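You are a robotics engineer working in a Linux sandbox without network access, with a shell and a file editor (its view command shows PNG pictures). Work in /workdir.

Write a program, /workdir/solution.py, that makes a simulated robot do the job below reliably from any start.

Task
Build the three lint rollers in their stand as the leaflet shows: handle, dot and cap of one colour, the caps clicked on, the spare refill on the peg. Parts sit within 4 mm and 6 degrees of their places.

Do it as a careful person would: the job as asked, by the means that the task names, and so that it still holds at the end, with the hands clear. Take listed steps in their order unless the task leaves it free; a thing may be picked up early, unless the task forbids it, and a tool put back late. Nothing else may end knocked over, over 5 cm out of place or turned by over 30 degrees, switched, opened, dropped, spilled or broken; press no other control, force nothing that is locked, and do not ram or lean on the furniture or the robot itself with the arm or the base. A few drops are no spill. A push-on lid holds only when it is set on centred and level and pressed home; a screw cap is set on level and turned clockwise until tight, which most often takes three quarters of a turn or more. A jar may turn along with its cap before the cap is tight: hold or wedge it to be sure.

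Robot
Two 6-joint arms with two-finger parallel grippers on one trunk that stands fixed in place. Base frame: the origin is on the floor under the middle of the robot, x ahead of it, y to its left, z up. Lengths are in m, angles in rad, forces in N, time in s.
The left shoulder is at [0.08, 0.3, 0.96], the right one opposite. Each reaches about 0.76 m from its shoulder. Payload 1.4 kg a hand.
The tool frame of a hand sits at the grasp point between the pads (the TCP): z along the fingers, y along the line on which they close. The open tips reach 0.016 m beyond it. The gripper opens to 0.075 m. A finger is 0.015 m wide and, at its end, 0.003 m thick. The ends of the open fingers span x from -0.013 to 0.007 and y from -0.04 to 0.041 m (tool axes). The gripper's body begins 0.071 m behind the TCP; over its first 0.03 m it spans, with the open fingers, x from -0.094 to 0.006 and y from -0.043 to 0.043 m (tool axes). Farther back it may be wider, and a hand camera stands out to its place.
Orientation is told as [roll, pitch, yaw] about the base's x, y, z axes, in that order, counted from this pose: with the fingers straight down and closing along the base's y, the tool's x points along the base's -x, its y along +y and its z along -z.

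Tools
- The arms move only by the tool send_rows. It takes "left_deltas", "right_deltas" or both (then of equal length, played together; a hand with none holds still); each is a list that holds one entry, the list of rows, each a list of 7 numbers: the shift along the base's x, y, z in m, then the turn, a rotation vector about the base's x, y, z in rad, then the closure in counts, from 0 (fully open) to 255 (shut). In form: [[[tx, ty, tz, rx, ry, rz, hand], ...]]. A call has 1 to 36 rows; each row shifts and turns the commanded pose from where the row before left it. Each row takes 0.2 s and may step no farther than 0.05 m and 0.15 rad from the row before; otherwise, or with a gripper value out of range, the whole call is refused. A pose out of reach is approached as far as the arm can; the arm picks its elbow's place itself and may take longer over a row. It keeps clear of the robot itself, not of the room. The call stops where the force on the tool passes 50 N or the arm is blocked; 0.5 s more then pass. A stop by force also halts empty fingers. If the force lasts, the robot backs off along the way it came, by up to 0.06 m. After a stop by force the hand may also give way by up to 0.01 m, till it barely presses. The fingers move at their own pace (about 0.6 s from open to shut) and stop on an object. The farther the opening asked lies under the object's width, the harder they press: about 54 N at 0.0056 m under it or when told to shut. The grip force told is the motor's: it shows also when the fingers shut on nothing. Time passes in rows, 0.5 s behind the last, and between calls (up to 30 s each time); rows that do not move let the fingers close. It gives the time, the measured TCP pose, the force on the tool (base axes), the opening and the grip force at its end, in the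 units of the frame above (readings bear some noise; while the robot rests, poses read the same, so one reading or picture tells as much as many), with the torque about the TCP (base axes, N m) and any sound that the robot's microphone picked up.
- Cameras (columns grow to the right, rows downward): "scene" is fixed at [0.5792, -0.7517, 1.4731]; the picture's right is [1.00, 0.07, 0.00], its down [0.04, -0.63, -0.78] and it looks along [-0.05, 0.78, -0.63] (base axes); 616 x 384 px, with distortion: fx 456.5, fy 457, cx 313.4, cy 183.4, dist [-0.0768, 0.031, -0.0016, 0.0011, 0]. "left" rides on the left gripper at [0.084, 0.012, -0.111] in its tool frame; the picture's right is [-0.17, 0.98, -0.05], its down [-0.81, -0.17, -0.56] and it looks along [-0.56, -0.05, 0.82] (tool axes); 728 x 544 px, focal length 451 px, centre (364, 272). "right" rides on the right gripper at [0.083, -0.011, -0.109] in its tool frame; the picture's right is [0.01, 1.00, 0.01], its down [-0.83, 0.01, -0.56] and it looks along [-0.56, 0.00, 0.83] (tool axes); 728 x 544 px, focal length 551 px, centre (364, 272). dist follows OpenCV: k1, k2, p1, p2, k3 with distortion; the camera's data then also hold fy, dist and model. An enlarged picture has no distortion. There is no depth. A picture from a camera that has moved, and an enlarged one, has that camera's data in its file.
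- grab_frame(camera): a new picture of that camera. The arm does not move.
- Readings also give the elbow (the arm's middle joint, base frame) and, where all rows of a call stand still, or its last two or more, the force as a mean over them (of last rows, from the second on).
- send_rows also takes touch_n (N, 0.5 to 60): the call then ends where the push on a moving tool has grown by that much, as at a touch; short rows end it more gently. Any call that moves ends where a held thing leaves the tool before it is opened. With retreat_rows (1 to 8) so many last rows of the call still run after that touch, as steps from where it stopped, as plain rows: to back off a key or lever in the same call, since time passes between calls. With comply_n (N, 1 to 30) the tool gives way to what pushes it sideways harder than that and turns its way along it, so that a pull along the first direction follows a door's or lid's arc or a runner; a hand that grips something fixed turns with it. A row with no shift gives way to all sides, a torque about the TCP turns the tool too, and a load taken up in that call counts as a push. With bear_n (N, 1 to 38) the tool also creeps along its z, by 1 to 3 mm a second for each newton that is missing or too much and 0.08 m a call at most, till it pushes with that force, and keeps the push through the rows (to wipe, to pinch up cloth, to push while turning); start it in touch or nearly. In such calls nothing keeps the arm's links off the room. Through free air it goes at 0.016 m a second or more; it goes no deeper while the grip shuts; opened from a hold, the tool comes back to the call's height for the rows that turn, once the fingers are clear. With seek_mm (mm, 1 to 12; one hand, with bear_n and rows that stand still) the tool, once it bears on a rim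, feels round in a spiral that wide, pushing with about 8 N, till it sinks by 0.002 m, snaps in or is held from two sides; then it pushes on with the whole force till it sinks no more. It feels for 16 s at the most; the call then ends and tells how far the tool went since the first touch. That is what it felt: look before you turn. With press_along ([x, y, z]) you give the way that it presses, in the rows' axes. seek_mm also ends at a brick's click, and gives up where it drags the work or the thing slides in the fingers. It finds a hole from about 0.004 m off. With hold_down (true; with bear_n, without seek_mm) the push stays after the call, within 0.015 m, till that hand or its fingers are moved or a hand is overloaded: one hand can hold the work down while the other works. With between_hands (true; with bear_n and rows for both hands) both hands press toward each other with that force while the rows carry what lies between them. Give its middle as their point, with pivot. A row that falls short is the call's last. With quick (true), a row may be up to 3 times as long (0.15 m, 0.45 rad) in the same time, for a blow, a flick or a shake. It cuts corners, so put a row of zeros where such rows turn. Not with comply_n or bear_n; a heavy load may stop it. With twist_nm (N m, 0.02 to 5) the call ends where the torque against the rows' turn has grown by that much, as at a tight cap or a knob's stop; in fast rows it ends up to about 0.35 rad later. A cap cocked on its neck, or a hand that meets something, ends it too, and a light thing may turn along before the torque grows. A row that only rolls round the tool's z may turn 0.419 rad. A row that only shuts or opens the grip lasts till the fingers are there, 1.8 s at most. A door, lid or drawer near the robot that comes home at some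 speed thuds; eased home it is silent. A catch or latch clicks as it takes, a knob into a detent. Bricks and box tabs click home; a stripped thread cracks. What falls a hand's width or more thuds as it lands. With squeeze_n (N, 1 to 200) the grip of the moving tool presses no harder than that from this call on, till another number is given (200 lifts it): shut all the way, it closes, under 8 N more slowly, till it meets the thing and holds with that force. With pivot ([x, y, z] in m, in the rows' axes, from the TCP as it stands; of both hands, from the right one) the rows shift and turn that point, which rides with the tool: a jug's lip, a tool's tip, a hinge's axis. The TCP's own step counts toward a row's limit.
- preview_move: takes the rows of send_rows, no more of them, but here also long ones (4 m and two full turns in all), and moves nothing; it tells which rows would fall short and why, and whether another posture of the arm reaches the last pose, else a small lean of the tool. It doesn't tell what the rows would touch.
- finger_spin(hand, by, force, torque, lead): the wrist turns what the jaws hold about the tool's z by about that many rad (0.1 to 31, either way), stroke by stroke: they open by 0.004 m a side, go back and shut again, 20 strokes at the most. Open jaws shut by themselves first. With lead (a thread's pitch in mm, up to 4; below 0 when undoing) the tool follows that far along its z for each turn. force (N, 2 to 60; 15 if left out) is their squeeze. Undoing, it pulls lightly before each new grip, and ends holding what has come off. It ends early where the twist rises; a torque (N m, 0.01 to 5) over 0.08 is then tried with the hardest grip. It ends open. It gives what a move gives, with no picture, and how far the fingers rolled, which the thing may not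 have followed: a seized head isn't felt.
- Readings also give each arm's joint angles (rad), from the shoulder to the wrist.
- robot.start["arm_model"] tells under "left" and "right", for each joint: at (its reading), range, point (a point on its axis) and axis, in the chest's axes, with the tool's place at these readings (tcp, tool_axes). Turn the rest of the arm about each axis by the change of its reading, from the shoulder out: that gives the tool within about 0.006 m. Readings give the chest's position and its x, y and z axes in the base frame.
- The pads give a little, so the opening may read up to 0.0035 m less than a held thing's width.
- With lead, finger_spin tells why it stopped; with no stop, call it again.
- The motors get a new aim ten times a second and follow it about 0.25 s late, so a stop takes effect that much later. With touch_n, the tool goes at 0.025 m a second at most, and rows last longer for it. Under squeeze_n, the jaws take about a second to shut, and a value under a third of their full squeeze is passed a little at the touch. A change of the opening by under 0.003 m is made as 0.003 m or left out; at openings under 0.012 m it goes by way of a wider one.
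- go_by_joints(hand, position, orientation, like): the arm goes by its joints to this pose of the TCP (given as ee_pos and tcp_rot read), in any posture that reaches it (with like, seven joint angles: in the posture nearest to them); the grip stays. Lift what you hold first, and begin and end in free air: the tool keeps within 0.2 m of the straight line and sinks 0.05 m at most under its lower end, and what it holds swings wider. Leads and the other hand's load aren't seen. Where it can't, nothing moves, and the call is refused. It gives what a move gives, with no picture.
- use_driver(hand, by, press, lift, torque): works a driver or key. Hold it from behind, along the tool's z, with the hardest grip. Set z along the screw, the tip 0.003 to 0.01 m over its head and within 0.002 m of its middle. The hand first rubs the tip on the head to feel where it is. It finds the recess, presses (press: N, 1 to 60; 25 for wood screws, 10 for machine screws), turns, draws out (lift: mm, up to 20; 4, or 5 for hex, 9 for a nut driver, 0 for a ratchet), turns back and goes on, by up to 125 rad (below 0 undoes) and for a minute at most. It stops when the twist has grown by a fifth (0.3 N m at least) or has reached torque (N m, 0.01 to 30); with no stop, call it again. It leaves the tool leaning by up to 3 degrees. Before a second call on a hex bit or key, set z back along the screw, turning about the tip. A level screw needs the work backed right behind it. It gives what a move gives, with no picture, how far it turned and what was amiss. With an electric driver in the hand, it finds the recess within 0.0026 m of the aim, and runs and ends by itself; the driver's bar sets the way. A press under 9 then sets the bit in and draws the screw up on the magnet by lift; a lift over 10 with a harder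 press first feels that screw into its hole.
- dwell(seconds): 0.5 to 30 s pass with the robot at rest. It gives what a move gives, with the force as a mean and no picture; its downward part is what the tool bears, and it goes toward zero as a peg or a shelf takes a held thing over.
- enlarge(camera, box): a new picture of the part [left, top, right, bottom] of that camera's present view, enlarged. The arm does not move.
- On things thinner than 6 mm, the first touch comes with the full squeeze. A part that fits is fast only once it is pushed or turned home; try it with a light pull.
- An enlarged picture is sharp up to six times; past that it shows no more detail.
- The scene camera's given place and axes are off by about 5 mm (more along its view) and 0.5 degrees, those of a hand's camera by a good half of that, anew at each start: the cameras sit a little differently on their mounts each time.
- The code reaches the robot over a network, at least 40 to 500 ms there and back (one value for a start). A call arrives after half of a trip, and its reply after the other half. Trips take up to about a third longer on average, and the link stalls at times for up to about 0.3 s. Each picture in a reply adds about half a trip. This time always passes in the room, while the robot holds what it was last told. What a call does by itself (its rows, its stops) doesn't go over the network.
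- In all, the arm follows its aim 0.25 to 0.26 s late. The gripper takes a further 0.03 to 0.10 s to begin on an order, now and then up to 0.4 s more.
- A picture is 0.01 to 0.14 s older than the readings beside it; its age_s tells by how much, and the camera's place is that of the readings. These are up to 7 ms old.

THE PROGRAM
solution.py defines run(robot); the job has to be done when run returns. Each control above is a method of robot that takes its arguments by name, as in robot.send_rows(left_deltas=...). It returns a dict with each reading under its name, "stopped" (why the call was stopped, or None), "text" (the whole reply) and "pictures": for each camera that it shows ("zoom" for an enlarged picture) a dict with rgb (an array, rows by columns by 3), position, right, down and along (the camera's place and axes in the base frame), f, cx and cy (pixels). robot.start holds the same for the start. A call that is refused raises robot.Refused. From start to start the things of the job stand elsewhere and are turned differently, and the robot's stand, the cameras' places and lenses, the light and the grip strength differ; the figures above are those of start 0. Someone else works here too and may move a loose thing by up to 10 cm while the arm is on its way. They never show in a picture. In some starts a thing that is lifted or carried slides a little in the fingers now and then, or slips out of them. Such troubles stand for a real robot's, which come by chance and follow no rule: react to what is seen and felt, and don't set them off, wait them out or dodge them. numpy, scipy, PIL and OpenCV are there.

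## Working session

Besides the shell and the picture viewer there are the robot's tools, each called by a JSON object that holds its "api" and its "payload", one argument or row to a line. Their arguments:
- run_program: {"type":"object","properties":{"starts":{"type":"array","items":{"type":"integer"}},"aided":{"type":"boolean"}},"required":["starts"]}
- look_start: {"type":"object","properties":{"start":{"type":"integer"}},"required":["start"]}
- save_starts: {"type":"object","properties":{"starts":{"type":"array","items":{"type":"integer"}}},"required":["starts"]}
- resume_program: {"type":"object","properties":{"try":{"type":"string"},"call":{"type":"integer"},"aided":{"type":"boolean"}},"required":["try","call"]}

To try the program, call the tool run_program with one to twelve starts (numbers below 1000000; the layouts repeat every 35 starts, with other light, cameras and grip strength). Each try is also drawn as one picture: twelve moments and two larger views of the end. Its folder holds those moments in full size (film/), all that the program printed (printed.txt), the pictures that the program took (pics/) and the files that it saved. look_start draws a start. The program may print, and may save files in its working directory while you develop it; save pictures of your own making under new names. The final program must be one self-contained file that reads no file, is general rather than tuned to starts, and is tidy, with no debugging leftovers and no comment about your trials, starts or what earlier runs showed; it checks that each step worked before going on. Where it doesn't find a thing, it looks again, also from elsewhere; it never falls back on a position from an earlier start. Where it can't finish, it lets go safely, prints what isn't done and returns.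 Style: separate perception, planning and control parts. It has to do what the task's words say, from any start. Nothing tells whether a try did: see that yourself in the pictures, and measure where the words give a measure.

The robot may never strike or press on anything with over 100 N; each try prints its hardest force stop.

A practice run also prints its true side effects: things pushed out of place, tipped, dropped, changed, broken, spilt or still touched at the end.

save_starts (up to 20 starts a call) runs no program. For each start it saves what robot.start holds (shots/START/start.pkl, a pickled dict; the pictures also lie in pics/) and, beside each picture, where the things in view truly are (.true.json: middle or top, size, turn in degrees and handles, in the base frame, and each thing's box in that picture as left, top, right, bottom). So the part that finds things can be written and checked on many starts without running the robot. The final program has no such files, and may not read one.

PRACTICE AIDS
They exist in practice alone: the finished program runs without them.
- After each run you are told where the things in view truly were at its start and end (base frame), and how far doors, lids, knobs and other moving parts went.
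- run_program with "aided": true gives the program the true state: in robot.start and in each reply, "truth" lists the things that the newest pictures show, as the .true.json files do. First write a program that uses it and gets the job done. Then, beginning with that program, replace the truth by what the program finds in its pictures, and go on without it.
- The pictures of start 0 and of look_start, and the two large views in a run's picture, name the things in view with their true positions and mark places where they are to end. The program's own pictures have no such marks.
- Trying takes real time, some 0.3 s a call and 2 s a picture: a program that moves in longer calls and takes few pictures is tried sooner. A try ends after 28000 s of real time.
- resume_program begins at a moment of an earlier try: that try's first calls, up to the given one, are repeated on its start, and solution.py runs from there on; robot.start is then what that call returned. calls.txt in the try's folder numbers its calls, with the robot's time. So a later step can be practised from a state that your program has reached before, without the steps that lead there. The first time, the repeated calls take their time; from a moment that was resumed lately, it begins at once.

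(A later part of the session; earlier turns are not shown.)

```bash
cd /workdir; ls; ls dev dev/src runs; wc -l dev/src/*.py
```

```text
dev
pics
runs
shots
solution.py
start0
dev:
__pycache__
a4.py
a5.py
a6.py
an1.py
an2.py
an3.py
ba.pkl
build.py
cam.py
dbg.py
ed.py
exp.py
f2.py
f3.py
feas.py
h1.py
h2.py
hook.py
kin.py
mont.py
mot.py
rp.py
sol.py
src
top.py
truth.py
tw.py
vis0.py

dev/src:
a_geometry.py
b_estimate.py
c_vision.py
d_planning.py
e_control.py
f_job.py

runs:
002_start0
003_start0
004_start0
004_start3
004_start5
005_start0
007_start0
007_start3
008_start0
009_start0
010_start0
010_start17
010_start2
010_start9
011_start10
011_start13
011_start15
011_start18
011_start3
011_start6
012_start0
012_start6
  350 dev/src/a_geometry.py
  231 dev/src/b_estimate.py
  403 dev/src/c_vision.py
  457 dev/src/d_planning.py
   79 dev/src/e_control.py
  444 dev/src/f_job.py
 1964 total
```

```bash
cd /workdir; cat dev/src/a_geometry.py dev/src/b_estimate.py
```

```text
"""Builds three lint rollers in their stand and puts the spare refill on the peg.

Geometry    poses, the arms' kinematics and the shapes of the kit and the hand.
Perception  fits the shapes' outlines to the pictures. One Kalman filter holds the places of all parts
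            together with the errors of the arms and cameras.
Planning    chooses grips, places to regrip, viewpoints and paths that keep clear of everything.
Control     drives the soft joints to true poses and presses with a given force.
Job         takes the leaflet's steps in their order and checks each of them.
"""
import itertools
from dataclasses import dataclass, replace

import cv2
import numpy as np
from scipy.spatial.transform import Rotation

# ======================================================================================================
# Geometry
# ======================================================================================================

MM = 0.001
DEG = np.pi / 180
X, Y, Z = np.eye(3)
FINGERS_DOWN = np.diag([-1.0, 1.0, -1.0])
SIDES = ("left", "right")
OTHER = {"left": "right", "right": "left"}
JOINTS = [0, 1, 3, 4, 5, 6]  # the readings list seven joints, of which the third is fixed
FULL_OPENING = 0.075


def length(v):
    return np.linalg.norm(v, axis=-1)


def unit(v):
    v = np.asarray(v, float)
    return v / np.maximum(length(v), 1e-12)[..., None]


def wrapped(angle):
    return (angle + np.pi) % (2 * np.pi) - np.pi


def rotation(vector):
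    """Rotation matrices of rotation vectors."""
    vector = np.asarray(vector, float)
    angle = length(vector)[..., None, None]
    cross = np.cross(np.eye(3), unit(vector)[..., None, :])
    return np.eye(3) + np.sin(angle) * cross + (1 - np.cos(angle)) * cross @ cross


def pose(position=(0, 0, 0), axes=np.eye(3)):
    position = np.asarray(position, float)
    result = np.zeros(np.broadcast_shapes(position.shape[:-1], axes.shape[:-2]) + (4, 4))
    result[..., :3, :3], result[..., :3, 3], result[..., 3, 3] = axes, position, 1
    return result


def invert(T):
    axes = np.swapaxes(T[..., :3, :3], -1, -2)
    return pose(-(axes @ T[..., :3, 3:])[..., 0], axes)


def transform(T, points):
    return points @ np.swapaxes(T[..., :3, :3], -1, -2) + T[..., None, :3, 3]


def local(T, point):
    return (point - T[:3, 3]) @ T[:3, :3]


def shifted(T, shift):
    return pose(T[..., :3, 3] + shift, T[..., :3, :3])


def nudged(T, twist):
    """T shifted by twist[:3] and turned about its own origin by twist[3:]."""
    return pose(T[:3, 3] + twist[..., :3], rotation(twist[..., 3:]) @ T[:3, :3])


def twist_between(a, b):
    return np.r_[b[:3, 3] - a[:3, 3], Rotation.from_matrix(b[:3, :3] @ a[:3, :3].T).as_rotvec()]


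def aligned(T, axis):
    """T turned the shortest way so that its z lies along the axis."""
    normal = np.cross(T[:3, 2], axis) + 1e-9 * T[:3, 0]
    return nudged(T, np.r_[0, 0, 0, unit(normal) * np.arctan2(length(normal), T[:3, 2] @ axis)])


def angle_between(a, b):
    return np.arccos(np.clip(np.sum(unit(a) * unit(b), axis=-1), -1, 1))


def hand_axes(heading, pitch):
    """Tool axes with the fingers along the heading, pitched below the horizon, closing level."""
    turn = rotation(np.multiply.outer(heading, Z))
    return turn @ rotation(np.multiply.outer(np.subtract(pitch, np.pi / 2), Y)) @ FINGERS_DOWN


END_OVER_END = pose(axes=rotation(np.pi * X))


class Kinematics:
    """One arm as its motors tell it. Joint vectors and poses may be stacked."""

    def __init__(self, start, side):
        model = start["arm_model"][side]
        chest = pose(start["chest position"], np.array(start["chest axes"]).T)
        self.zero = np.array(model["at"])[JOINTS]
        self.low, self.high = np.array(model["range"])[JOINTS].T
        self.points = transform(chest, np.array(model["point"])[JOINTS])
        self.axes = unit(np.array(model["axis"])[JOINTS] @ chest[:3, :3].T)
        self.tool = chest @ pose(model["tcp"], Rotation.from_matrix(np.array(model["tool_axes"]).T).as_matrix())
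        self.wrist = self.points[5] + self.axes[5] * ((self.points[4] - self.points[5]) @ self.axes[5])
        ahead = np.cross(self.axes[1], Z)
        self.heading = np.arctan2(ahead[1], ahead[0])
        in_plane = [complex((p - self.points[0]) @ ahead, p[2]) for p in (*self.points[1:4], self.wrist)]
        self.shoulder, self.bones = in_plane[0], np.diff(in_plane)
        self.straight = self.zero[2] + np.angle(self.bones[1] / self.bones[0])

    def links(self, q):
        """How each link has moved from the model's posture."""
        turns = rotation((q - self.zero)[..., None] * self.axes)
        steps = pose(self.points - (turns @ self.points[..., None])[..., 0], turns)
        return list(itertools.accumulate(np.moveaxis(steps, -3, 0), np.matmul))

    def forward(self, q):
        return self.links(q)[5] @ self.tool

    def inverse(self, T):
        """Joint angles with the elbow up; NaN where the pose is out of reach."""
        wrist = T[..., :3, :3] @ local(self.tool, self.wrist) + T[..., :3, 3]
        ahead = unit((wrist - self.points[0]) * [1, 1, 0])
        hand = np.exp(1j * np.arctan2(T[..., 2, 2], np.sum(T[..., :3, 2] * ahead, axis=-1)))
        upper, fore, last = abs(self.bones)
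        span = np.sum((wrist - self.points[0]) * ahead, axis=-1) + 1j * wrist[..., 2] - last * hand - self.shoulder
        cosine = (upper ** 2 + abs(span) ** 2 - fore ** 2) / (2 * upper * abs(span))
        elbow = upper * np.exp(1j * (np.angle(span) + np.arccos(np.clip(cosine, -1, 1))))
        pitch = [-np.angle(now / before) for now, before in zip((elbow, span - elbow, hand), self.bones)]
        swing = np.arctan2(ahead[..., 1], ahead[..., 0]) - self.heading
        carried = rotation(swing[..., None] * Z) @ rotation(pitch[2][..., None] * self.axes[1])
        rest = np.swapaxes(carried, -1, -2) @ T[..., :3, :3] @ self.tool[:3, :3].T
        yaw_axis, roll_axis = self.axes[4:]
        across = np.cross(yaw_axis, roll_axis)
        yaw = np.arctan2(rest @ roll_axis @ across, rest @ roll_axis @ roll_axis)
        roll = np.arctan2(rest @ across @ yaw_axis, rest @ yaw_axis @ yaw_axis)
        q = self.zero + np.stack([swing * self.axes[0, 2], pitch[0], pitch[1] - pitch[0], pitch[2] - pitch[1],
                                  yaw, roll], axis=-1)
        middle = (self.low + self.high) / 2
        return np.where((abs(cosine) < 1)[..., None], middle + wrapped(q - middle), np.nan)

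    def hinges(self, q):
        """The links' motions, and a point on each joint's axis with its direction."""
        links = np.stack(self.links(q), axis=-3)
        pivots = transform(links, self.points[:, None])[..., 0, :]
        return links, pivots, (links[..., :3, :3] @ self.axes[..., None])[..., 0]

    def jacobian(self, q, point):
        """Twist of a point on the hand for a unit turn of each joint."""
        _, pivots, axes = self.hinges(q)
        return np.r_[np.cross(axes, point - pivots).T, axes.T]

    def gravity(self, q):
        """Rough torques of the arm's own weight on its joints."""
        links, pivots, axes = self.hinges(q)
        p = self.points
        centres = np.array([p[0], (p[1] + p[2]) / 2, (p[2] + p[3]) / 2, p[4], p[5], (p[5] + self.tool[:3, 3]) / 2])
        weights = 9.81 * np.triu(np.tile([0, 1.5, 1.0, 0.47, 0.4, 0.7], (6, 1)))
        levers = weights @ transform(links, centres[:, None])[..., 0, :] - weights.sum(axis=1)[:, None] * pivots
        return np.cross(levers, axes)[..., 2]


class Lathe:
    """A surface turned about z. Its profile (radius, height in mm) runs with the material on its left."""

    def __init__(self, profile, creases=(), at=(0, 0, 0)):
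        self.profile = np.array(profile) * MM
        self.creases = creases  # corners of the profile that show as a line when both their sides are seen
        self.at = np.array(at) * MM
        steps = np.diff(self.profile, axis=0)
        self.lengths = length(steps)
        self.normals = unit(steps[:, ::-1] * [1, -1])

    def contour(self, eye, spacing):
        """Points, tangents and outward normals of the lines that are seen from the eye."""
        eye = eye - self.at
        away = max(np.hypot(*eye[:2]), 1e-6)
        rows = []  # radius, height, angle from the eye's side, normal (radial, axial), whether it runs round
        for (start, end), normal, size in zip(itertools.pairwise(self.profile), self.normals, self.lengths):
            count = int(size / spacing + 0.3)
            cosine = (start[0] - normal[1] * (eye[2] - start[1]) / normal[0]) / away if normal[0] > 0.3 else 1
            if abs(cosine) < 1:
                for k, sign in itertools.product(range(count), (1, -1)):
                    rows.append([[*(start + (end - start) * (k + 0.5) / count), sign * np.arccos(cosine), *normal, 0]])
        for corner, (before, after) in enumerate(itertools.pairwise(self.normals), 1):
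            radius, height = self.profile[corner]
            angles = np.linspace(0, 2 * np.pi, max(8, int(2 * np.pi * radius / spacing)), endpoint=False)
            facing = [n[0] * (away * np.cos(angles) - radius) + n[1] * (eye[2] - height) > 0 for n in (before, after)]
            convex = before[0] * after[1] > before[1] * after[0]
            keep = (facing[0] != facing[1]) & convex | facing[0] & facing[1] & (corner in self.creases)
            ring = np.tile([radius, height, 0, *unit(before + after), 1], (keep.sum(), 1))
            ring[:, 2] = angles[keep]
            rows.append(ring)
        radius, height, angle, radial, axial, runs_round = np.concatenate(rows).T[..., None]
        angle = angle + np.arctan2(eye[1], eye[0])
        out = np.cos(angle) * X + np.sin(angle) * Y
        tangents = np.where(runs_round, np.cross(Z, out), radial * Z - axial * out)
        return self.at + radius * out + height * Z, tangents, radial * out + axial * Z

    def hides(self, eye, points):
        """Whether the surface lies between the eye and each point."""
        rays, eye = points - eye, eye - self.at
        (r0, z0), (r1, z1) = self.profile[:-1].T, self.profile[1:].T
        rise = np.where(z1 == z0, 1e-5, z1 - z0)
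        slope = (r1 - r0) / rise
        radius, growth = r0 + slope * (eye[2] - z0), slope * rays[:, 2:]
        a = np.sum(rays[:, :2] ** 2, axis=1)[:, None] - growth ** 2
        b = (rays[:, :2] @ eye[:2])[:, None] - radius * growth
        square = b * b - a * (eye[:2] @ eye[:2] - radius ** 2)
        t = (np.multiply.outer([1, -1], np.sqrt(abs(square))) - b) / a
        along = (eye[2] + t * rays[:, 2:] - z0) / rise
        return ((square > 0) & (t > 0) & (t < 1) & (along >= 0) & (along <= 1)).any(axis=(0, 2))


class Plate:
    """A plate with rounded edges that lies on z = 0 (sizes in mm)."""

    def __init__(self, size, rounding):
        self.half, self.rounding = np.array(size) * MM / 2, rounding * MM
        self.centre = self.half * Z

    def contour(self, eye, spacing):
        rows = [np.zeros((0, 3, 3))]
        for side, face in itertools.product((X, -X, Y, -Y), (Z, -Z)):
            tangent = np.cross(side, face)
            middle = self.centre + (side + face) * (self.half - self.rounding)
            normal = unit(np.cross(tangent, eye - middle))
            if (normal @ side) * (normal @ face) > 0:
                normal *= np.sign(normal @ side)
                reach = abs(tangent) @ self.half - 2 * self.rounding
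                rows.append([[middle + self.rounding * normal + k * tangent, tangent, normal]
                             for k in np.arange(-reach, reach, 2 * spacing)])
        return np.swapaxes(np.concatenate(rows), 0, 1)

    def hides(self, eye, points):
        normals = np.r_[np.eye(3), -np.eye(3)]
        return crosses_solid(normals, normals @ self.centre + np.tile(self.half - self.rounding / 2, 2), eye, points)


def crosses_solid(normals, offsets, eye, points):
    """Whether the sight lines from the eye to the points pass through a convex solid."""
    slopes = (points - eye) @ normals.T + 1e-12
    t = (offsets - normals @ eye) / slopes
    return np.where(slopes < 0, t, 0).max(axis=1).clip(0) < np.where(slopes > 0, t, 1).min(axis=1).clip(None, 1)


@dataclass
class Shape:
    """A kind of part at its nominal size; the kit's common scale is measured at run time."""
    surfaces: list
    hull: np.ndarray  # upright cylinders that contain it: x, y, bottom, top, radius

    def __post_init__(self):
        self.hull = np.array(self.hull) * MM
        self.top, self.radius = self.hull[:, 3].max(), self.hull[:, 4].max()
        self.reach = np.max(length(self.hull[:, :2]) + np.hypot(self.top, self.hull[:, 4]))


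SOCKETS = np.array([(4.8, 101.0, 0), (4.8, 33.67, 0), (4.8, -33.67, 0)])
DOTS = SOCKETS + (-31.7, 0, 11.2)
PEG = np.array((4.8, -101.0, 0))
PLATE_TOP, SOCKET_TOP, PEG_TOP = 11.2, 40.0, 53.5
FLANGE_TOP = -3.8  # above the handle's middle
CAP_DEPTH = 7.0  # how far the rod goes into the cap
BOARD = MM * np.array([(-178, -360), (120, 360)])  # its corners, from where the stand is set out on it
BOARD_THICKNESS = 5.8 * MM

SHAPES = {
    "handle": Shape(
        [Lathe([(0, -100), (7.5, -100), (9.5, -98), (9.5, -70), (10.4, -66), (11.7, -47), (10.8, -29), (8.9, -15),
                (9.3, -7.6), (21, -7.6), (22.2, -6.1), (22.2, FLANGE_TOP), (3.65, FLANGE_TOP), (3.65, 97),
                (1.8, 100), (0, 100)])],
        [(0, 0, -100, -7.6, 11.5), (0, 0, -7.6, FLANGE_TOP, 22.3), (0, 0, FLANGE_TOP, 100, 3.7)]),
    "drum": Shape(
        [Lathe([(4.1, 0), (4.1, -46), (5.8, -48), (15.5, -48), (17.4, -45.5), (17.4, 45.5), (15.5, 48), (5.8, 48),
                (4.1, 46), (4.1, 0)], creases=(2, 7))],
        [(0, 0, -48, 48, 17.4)]),
    "refill": Shape(
        [Lathe([(18.4, 0), (18.4, -48), (22.6, -48), (22.6, 48), (18.4, 48), (18.4, 0)], creases=(1, 4))],
        [(0, 0, -48, 48, 22.6)]),
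    "cap": Shape(
        [Lathe([(0, -7.7), (21, -7.7), (21, -5), (12, -4.5), (12, 6.6), (10.6, 7.8), (0, 7.8)])],
        [(0, 0, -7.7, -4.7, 21), (0, 0, -4.7, 7.7, 12)]),
    "stand": Shape(
        [Plate((80.5, 269, PLATE_TOP), 2)]
        + [Lathe([(0, PLATE_TOP), (14.7, PLATE_TOP), (14.7, SOCKET_TOP), (11.7, SOCKET_TOP), (9.7, SOCKET_TOP - 1.4),
                  (9.7, PLATE_TOP)], creases=(2, 4), at=socket) for socket in SOCKETS]
        + [Lathe([(0, 0), (7.55, 0), (7.55, 0.3), (0, 0.3)], at=dot) for dot in DOTS]
        + [Lathe([(0, PLATE_TOP), (16.9, PLATE_TOP), (16.9, 47), (13.5, PEG_TOP), (0, PEG_TOP)], at=PEG)],
        [(x, y, 0, SOCKET_TOP, 14.7) for x, y, _ in SOCKETS] + [(*PEG[:2], 0, PEG_TOP, 17)]),
}


def finger_balls():
    """Balls (x, y, z, radius) that fill a finger, in tool axes with y counted from its pad."""
    rows = [(14, -5, 2), (9.5, -8, 2), (4.5, -11, 2.5), (-1, -15, 2.8), (-7.5, -19, 3.5), (-15, -23, 5),
            (-25, -28, 7), (-37, -37, 10), (-54, -66, 14)]
    balls = [(x, radius, z, radius) for z, back, radius in rows
             for x in np.linspace(6.5 - radius, back, 2 + int((6.5 - radius - back) / (2.6 * radius)))]
    return np.array(balls + [(-84, 14, -64, 12)]) * MM


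FINGER_BALLS = finger_balls()
PALM_BALLS = MM * np.array([(x, y, -80, 19) for x in (-7, -32, -57, -81) for y in (-31, -10, 10, 31)]
                           + [(-44, 0, z, 33) for z in (-112, -135, -158, -180)] + [(-78, 0, -105, 22)])


def hand_balls(opening, camera):
    """Balls that fill the hand and its camera, in tool axes."""
    finger = FINGER_BALLS + [0, opening / 2, 0, 0]
    housing = camera[:3, 3] - 0.013 * camera[:3, 2]
    bracket = np.linspace([-0.012, 0, housing[2], 0.009], [*housing, 0.009], 7, endpoint=False)
    return np.r_[finger, finger * [1, -1, 1, 1], PALM_BALLS, bracket, [[*housing, 0.021]]]


def arm_balls(kinematics):
    """For some links, the balls that fill them in the model's posture."""
    shoulder, elbow, pitch_joint = kinematics.points[1:4]
    above = unit(np.cross(pitch_joint - elbow, kinematics.axes[1]))
    motor = kinematics.wrist + 0.058 * unit(kinematics.points[4] - kinematics.wrist)
    return {1: np.linspace([*shoulder, 0.05], [*elbow, 0.05], 5)[2:],
            2: np.linspace([*(elbow + 0.055 * above), 0.045], [*pitch_joint, 0.047], 6),
            3: np.array([[*motor, 0.05]])}


def move_balls(T, balls):
    centres = transform(T, balls[..., :3])
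    return np.concatenate([centres, np.broadcast_to(balls[..., 3:], centres.shape[:-1] + (1,))], axis=-1)


def hand_hides(eye, points, opening, margin):
    """Whether the fingers or the palm lie between the eye and the points (all in tool axes)."""
    palm = np.r_[np.eye(3), -np.eye(3)], np.array([0.008, 0.045, -0.062, 0.095, 0.045, 0.1]) + margin
    hidden = crosses_solid(*palm, eye, points)
    normals = np.array([X, Z, -Z, (-0.76, 0, 0.65), -Y, (0, 0.955, 0.297)])
    offsets = np.array([0.006, 0.016, 0.071, 0.0145, -opening / 2, 0.955 * opening / 2 + 0.0076]) + margin
    for mirror in (1, -1):
        hidden |= crosses_solid(normals * [1, mirror, 1], offsets, eye, points)
    return hidden
# ======================================================================================================
# Perception: what is known about the arms and the parts
# ======================================================================================================

def spread(shift, turn):
    """Standard deviations of a twist, given in mm and degrees."""
    return np.r_[np.broadcast_to(shift, 3) * MM, np.broadcast_to(turn, 3) * DEG]


def twist_at(point, origin):
    """The matrix that tells a twist about the origin as a twist about the point."""
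    matrix = np.eye(6)
    matrix[:3, 3:] = np.cross(np.eye(3), origin - point)
    return matrix


def camera_pose(picture):
    axes = np.array([picture["right"], picture["down"], picture["along"]]).T
    return pose(picture["position"], Rotation.from_matrix(axes).as_matrix())


class Arm:
    """An arm's readings and the errors that lie between them and its true pose."""
    MOUNT, OFFSET, SAG, BASE, PLAY = (slice(6 * k, 6 * k + 6) for k in range(5))
    PLAY_SPREAD = DEG * np.array([0.12, 0.06, 0.06, 0.08, 0.12, 0.1])
    SPREAD = np.r_[spread(3, 0.3), DEG * np.array([0.7, 0.7, 0.7, 3, 3, 3]),
                   DEG * np.array([0.001, 0.04, 0.06, 0.2, 0.3, 0.3]), spread((6, 4, 2), (0.3, 0.4, 0.2)), PLAY_SPREAD]

    def __init__(self, start, side, slots):
        self.side, self.slots = side, slots
        self.kinematics = Kinematics(start, side)
        self.links = arm_balls(self.kinematics)
        self.errors = np.zeros(len(self.SPREAD))
        self.errors[self.SAG] = DEG * np.array([0, 0.045, 0.045, 0.3, 0.4, 0.3])
        self.errors[self.BASE] = spread((0, 0, -2.5), (0, -1, 0))
        self.read(start)
        self.bracket = invert(self.kinematics.forward(self.joints)) @ camera_pose(start["pictures"][side])

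    def read(self, reply):
        """Takes the joint angles, refined by the tool's pose, which is told more finely."""
        q = np.array(reply[f"{self.side}_joint angles"])[JOINTS]
        told = pose(reply[f"{self.side}_ee_pos"],
                    Rotation.from_euler("xyz", reply[f"{self.side}_tcp_rot"]).as_matrix() @ FINGERS_DOWN)
        jacobian = self.kinematics.jacobian(q, told[:3, 3])
        gap = twist_between(self.kinematics.forward(q), told)
        self.joints = q + jacobian.T @ np.linalg.solve(jacobian @ jacobian.T + np.diag([1e-4] * 3 + [0.1] * 3), gap)
        self.opening = reply[f"{self.side}_gripper_width"]

    @property
    def mount(self):
        """The camera's pose in tool axes."""
        return nudged(self.bracket, self.errors[self.MOUNT])

    @property
    def base(self):
        foot = pose(self.kinematics.points[0])
        return nudged(foot, self.errors[self.BASE]) @ invert(foot)

    def bend(self, q):
        """True less read joint angles."""
        return self.errors[self.OFFSET] + self.errors[self.SAG] * self.kinematics.gravity(q) + self.errors[self.PLAY]

    def tool(self, q=None):
        """The tool's true pose at these readings, or now."""
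        q = self.joints if q is None else q
        return self.base @ self.kinematics.forward(q + self.bend(q))

    def solve(self, tool):
        """The readings at which the tool truly has this pose; NaN where it is out of reach."""
        q = self.kinematics.inverse(invert(self.base) @ tool)
        return q - self.bend(q - self.errors[self.OFFSET])

    def balls(self, q, hand):
        """Balls that fill the arm at these readings, with those of its hand, which are given in tool axes."""
        links = [self.base @ link for link in self.kinematics.links(q + self.bend(q))]
        balls = [move_balls(links[index], balls) for index, balls in self.links.items()]
        return np.concatenate(balls + [move_balls(links[5] @ self.kinematics.tool, hand)], axis=-2)

    def sensitivity(self, point):
        """Twist of a point on the hand for a unit change of each error."""
        joints = self.kinematics.jacobian(self.joints + self.bend(self.joints), local(self.base, point))
        return np.hstack([np.zeros((6, 6)), joints, joints * self.kinematics.gravity(self.joints),
                          twist_at(point, self.kinematics.points[0]), joints])


@dataclass(eq=False)
class Body:
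    kind: str
    pose: np.ndarray  # in the frame of its carrier, if it has one
    slots: np.ndarray
    tint: np.ndarray = 0.0  # summed over all sightings
    carrier: object = None  # the arm that holds it or the body that it sits on
    misses: int = 0  # pictures in a row that should have shown it and did not

    @property
    def shape(self):
        return SHAPES[self.kind]


class World:
    """A Kalman filter over the kit's scale, the errors of cameras and arms, and the poses of all bodies."""

    def __init__(self, start):
        self.covariance = np.zeros((0, 0))
        self.scale, self.scale_slot = 1.0, self.allot([0.03])[0]
        self.scene_error, self.scene_slots = np.zeros(6), self.allot(spread(7, 0.5))
        self.scene_camera = camera_pose(start["pictures"]["scene"])
        self.arms = {side: Arm(start, side, self.allot(Arm.SPREAD)) for side in SIDES}
        self.bodies = []
        self.stand = None
        self.board = None  # its frame
        self.searching = True  # parts may stand anywhere on the table

    def allot(self, deviations):
        self.covariance = np.pad(self.covariance, (0, len(deviations)))
        slots = np.arange(len(self.covariance))[-len(deviations):]
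        self.loosen(slots, deviations)
        return slots

    def loosen(self, slots, deviations):
        self.covariance[slots, slots] += np.square(deviations)

    def restate(self, slots, matrix):
        """Replaces these entries of the state by a linear map of the whole state."""
        self.covariance[slots] = matrix @ self.covariance
        self.covariance[:, slots] = self.covariance @ matrix.T

    def add(self, kind, place, deviations):
        self.bodies.append(Body(kind, place, self.allot(deviations)))
        return self.bodies[-1]

    def put(self, body, place, deviations, carrier=None):
        """Forgets where the body was and takes it to be at this place, in its carrier's frame."""
        body.pose, body.carrier, body.misses = place, carrier, 0
        self.restate(body.slots, np.zeros((6, len(self.covariance))))
        self.loosen(body.slots, deviations)

    def hand_to(self, body, carrier):
        """From now on the body moves with this carrier, or with none."""
        place = self.place(body)
        frame, matrix = self.place(carrier), self.sensitivity(body, place[:3, 3])
        matrix -= self.sensitivity(carrier, place[:3, 3])
        self.restate(body.slots, np.kron(np.eye(2), frame[:3, :3].T) @ matrix)
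        body.pose, body.carrier = invert(frame) @ place, carrier

    def centre_in_hand(self, body):
        """Shutting fingers bring a part's axis into the plane midway between them."""
        self.loosen(body.slots, spread((1, 4, 1), 3))
        axis, middle = body.pose[:3, 2], body.pose[:3, 3]
        lever = -(middle @ axis) * axis
        matrix = np.zeros((2, len(self.covariance)))
        matrix[:, body.slots] = [[*Y, *np.cross(lever, Y)], [0, 0, 0, *np.cross(axis, Y)]]
        self.assume(matrix, -np.array([(middle + lever)[1], axis[1]]), [0.6 * MM, 1 * DEG])

    def read(self, reply):
        """Takes new readings. The play of a joint that has moved is no longer known."""
        for arm in self.arms.values():
            before = arm.joints
            arm.read(reply)
            moved = abs(arm.joints - before)
            kept = np.exp(-np.maximum(moved + moved.max() / 3 - 0.001, 0) / 0.02)
            arm.errors[Arm.PLAY] *= kept
            slots = arm.slots[Arm.PLAY]
            self.restate(slots, kept[:, None] * np.eye(len(self.covariance))[slots])
            self.loosen(slots, np.sqrt(1 - kept ** 2) * Arm.PLAY_SPREAD)

    def present(self, kind=None):
        return [body for body in self.bodies if kind in (None, body.kind)]

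    def carried(self, carrier, kind=None):
        return [body for body in self.present(kind) if body.carrier is carrier]

    def place(self, thing):
        """The pose of a body or of an arm's tool in the base frame."""
        if isinstance(thing, Body):
            return self.place(thing.carrier) @ thing.pose
        return thing.tool() if thing else np.eye(4)

    def on_stand(self, point):
        """Where a point of the stand (mm at nominal size) is."""
        return transform(self.stand.pose, np.atleast_2d(point) * MM * self.scale)[0]

    def support_height(self, points):
        """The height of the board or the table under these points."""
        on_board = local(self.board, points)[..., :2] / self.scale
        inside = np.all((on_board > BOARD[0]) & (on_board < BOARD[1]), axis=-1)
        return self.stand.pose[2, 3] - BOARD_THICKNESS * ~inside

    def camera(self, name):
        if name == "scene":
            return nudged(self.scene_camera, self.scene_error)
        return self.arms[name].tool() @ self.arms[name].mount

    def sensitivity(self, thing, point):
        """Twist of a point on a body, hand or camera for a unit change of each entry of the state."""
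        matrix = np.zeros((6, len(self.covariance)))
        if isinstance(thing, Arm):
            matrix[:, thing.slots] = thing.sensitivity(point)
        elif thing is not None:
            if isinstance(thing, Body):
                carrier, slots, place = thing.carrier, thing.slots, self.place(thing)
            else:
                carrier, place = self.arms.get(thing), self.camera(thing)
                slots = carrier.slots[Arm.MOUNT] if carrier else self.scene_slots
            matrix = self.sensitivity(carrier, point)
            matrix[:, slots] = twist_at(point, place[:3, 3]) @ np.kron(np.eye(2), self.place(carrier)[:3, :3])
        return matrix

    def doubt(self, a, b, point):
        """Covariance of the twist of one thing against another at a point."""
        matrix = self.sensitivity(a, point) - self.sensitivity(b, point)
        return matrix @ self.covariance @ matrix.T

    def update(self, matrix, information, pull):
        """Takes in a measurement with the log likelihood  pull z - z information z / 2  of  z = matrix state."""
        shared = self.covariance @ matrix.T
        gain = shared @ np.linalg.inv(np.eye(len(pull)) + information @ matrix @ shared)
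        self.covariance -= gain @ information @ shared.T
        self.covariance = (self.covariance + self.covariance.T) / 2
        change = gain @ pull
        self.scale += change[self.scale_slot]
        self.scene_error += change[self.scene_slots]
        for arm in self.arms.values():
            arm.errors += change[arm.slots]
        for body in self.bodies:
            body.pose = nudged(body.pose, change[body.slots])

    def assume(self, matrix, values, deviations):
        """Takes in that  matrix state = values."""
        information = np.diag(np.broadcast_to(deviations, len(values)) ** -2.0)
        self.update(matrix, information, information @ values)
```

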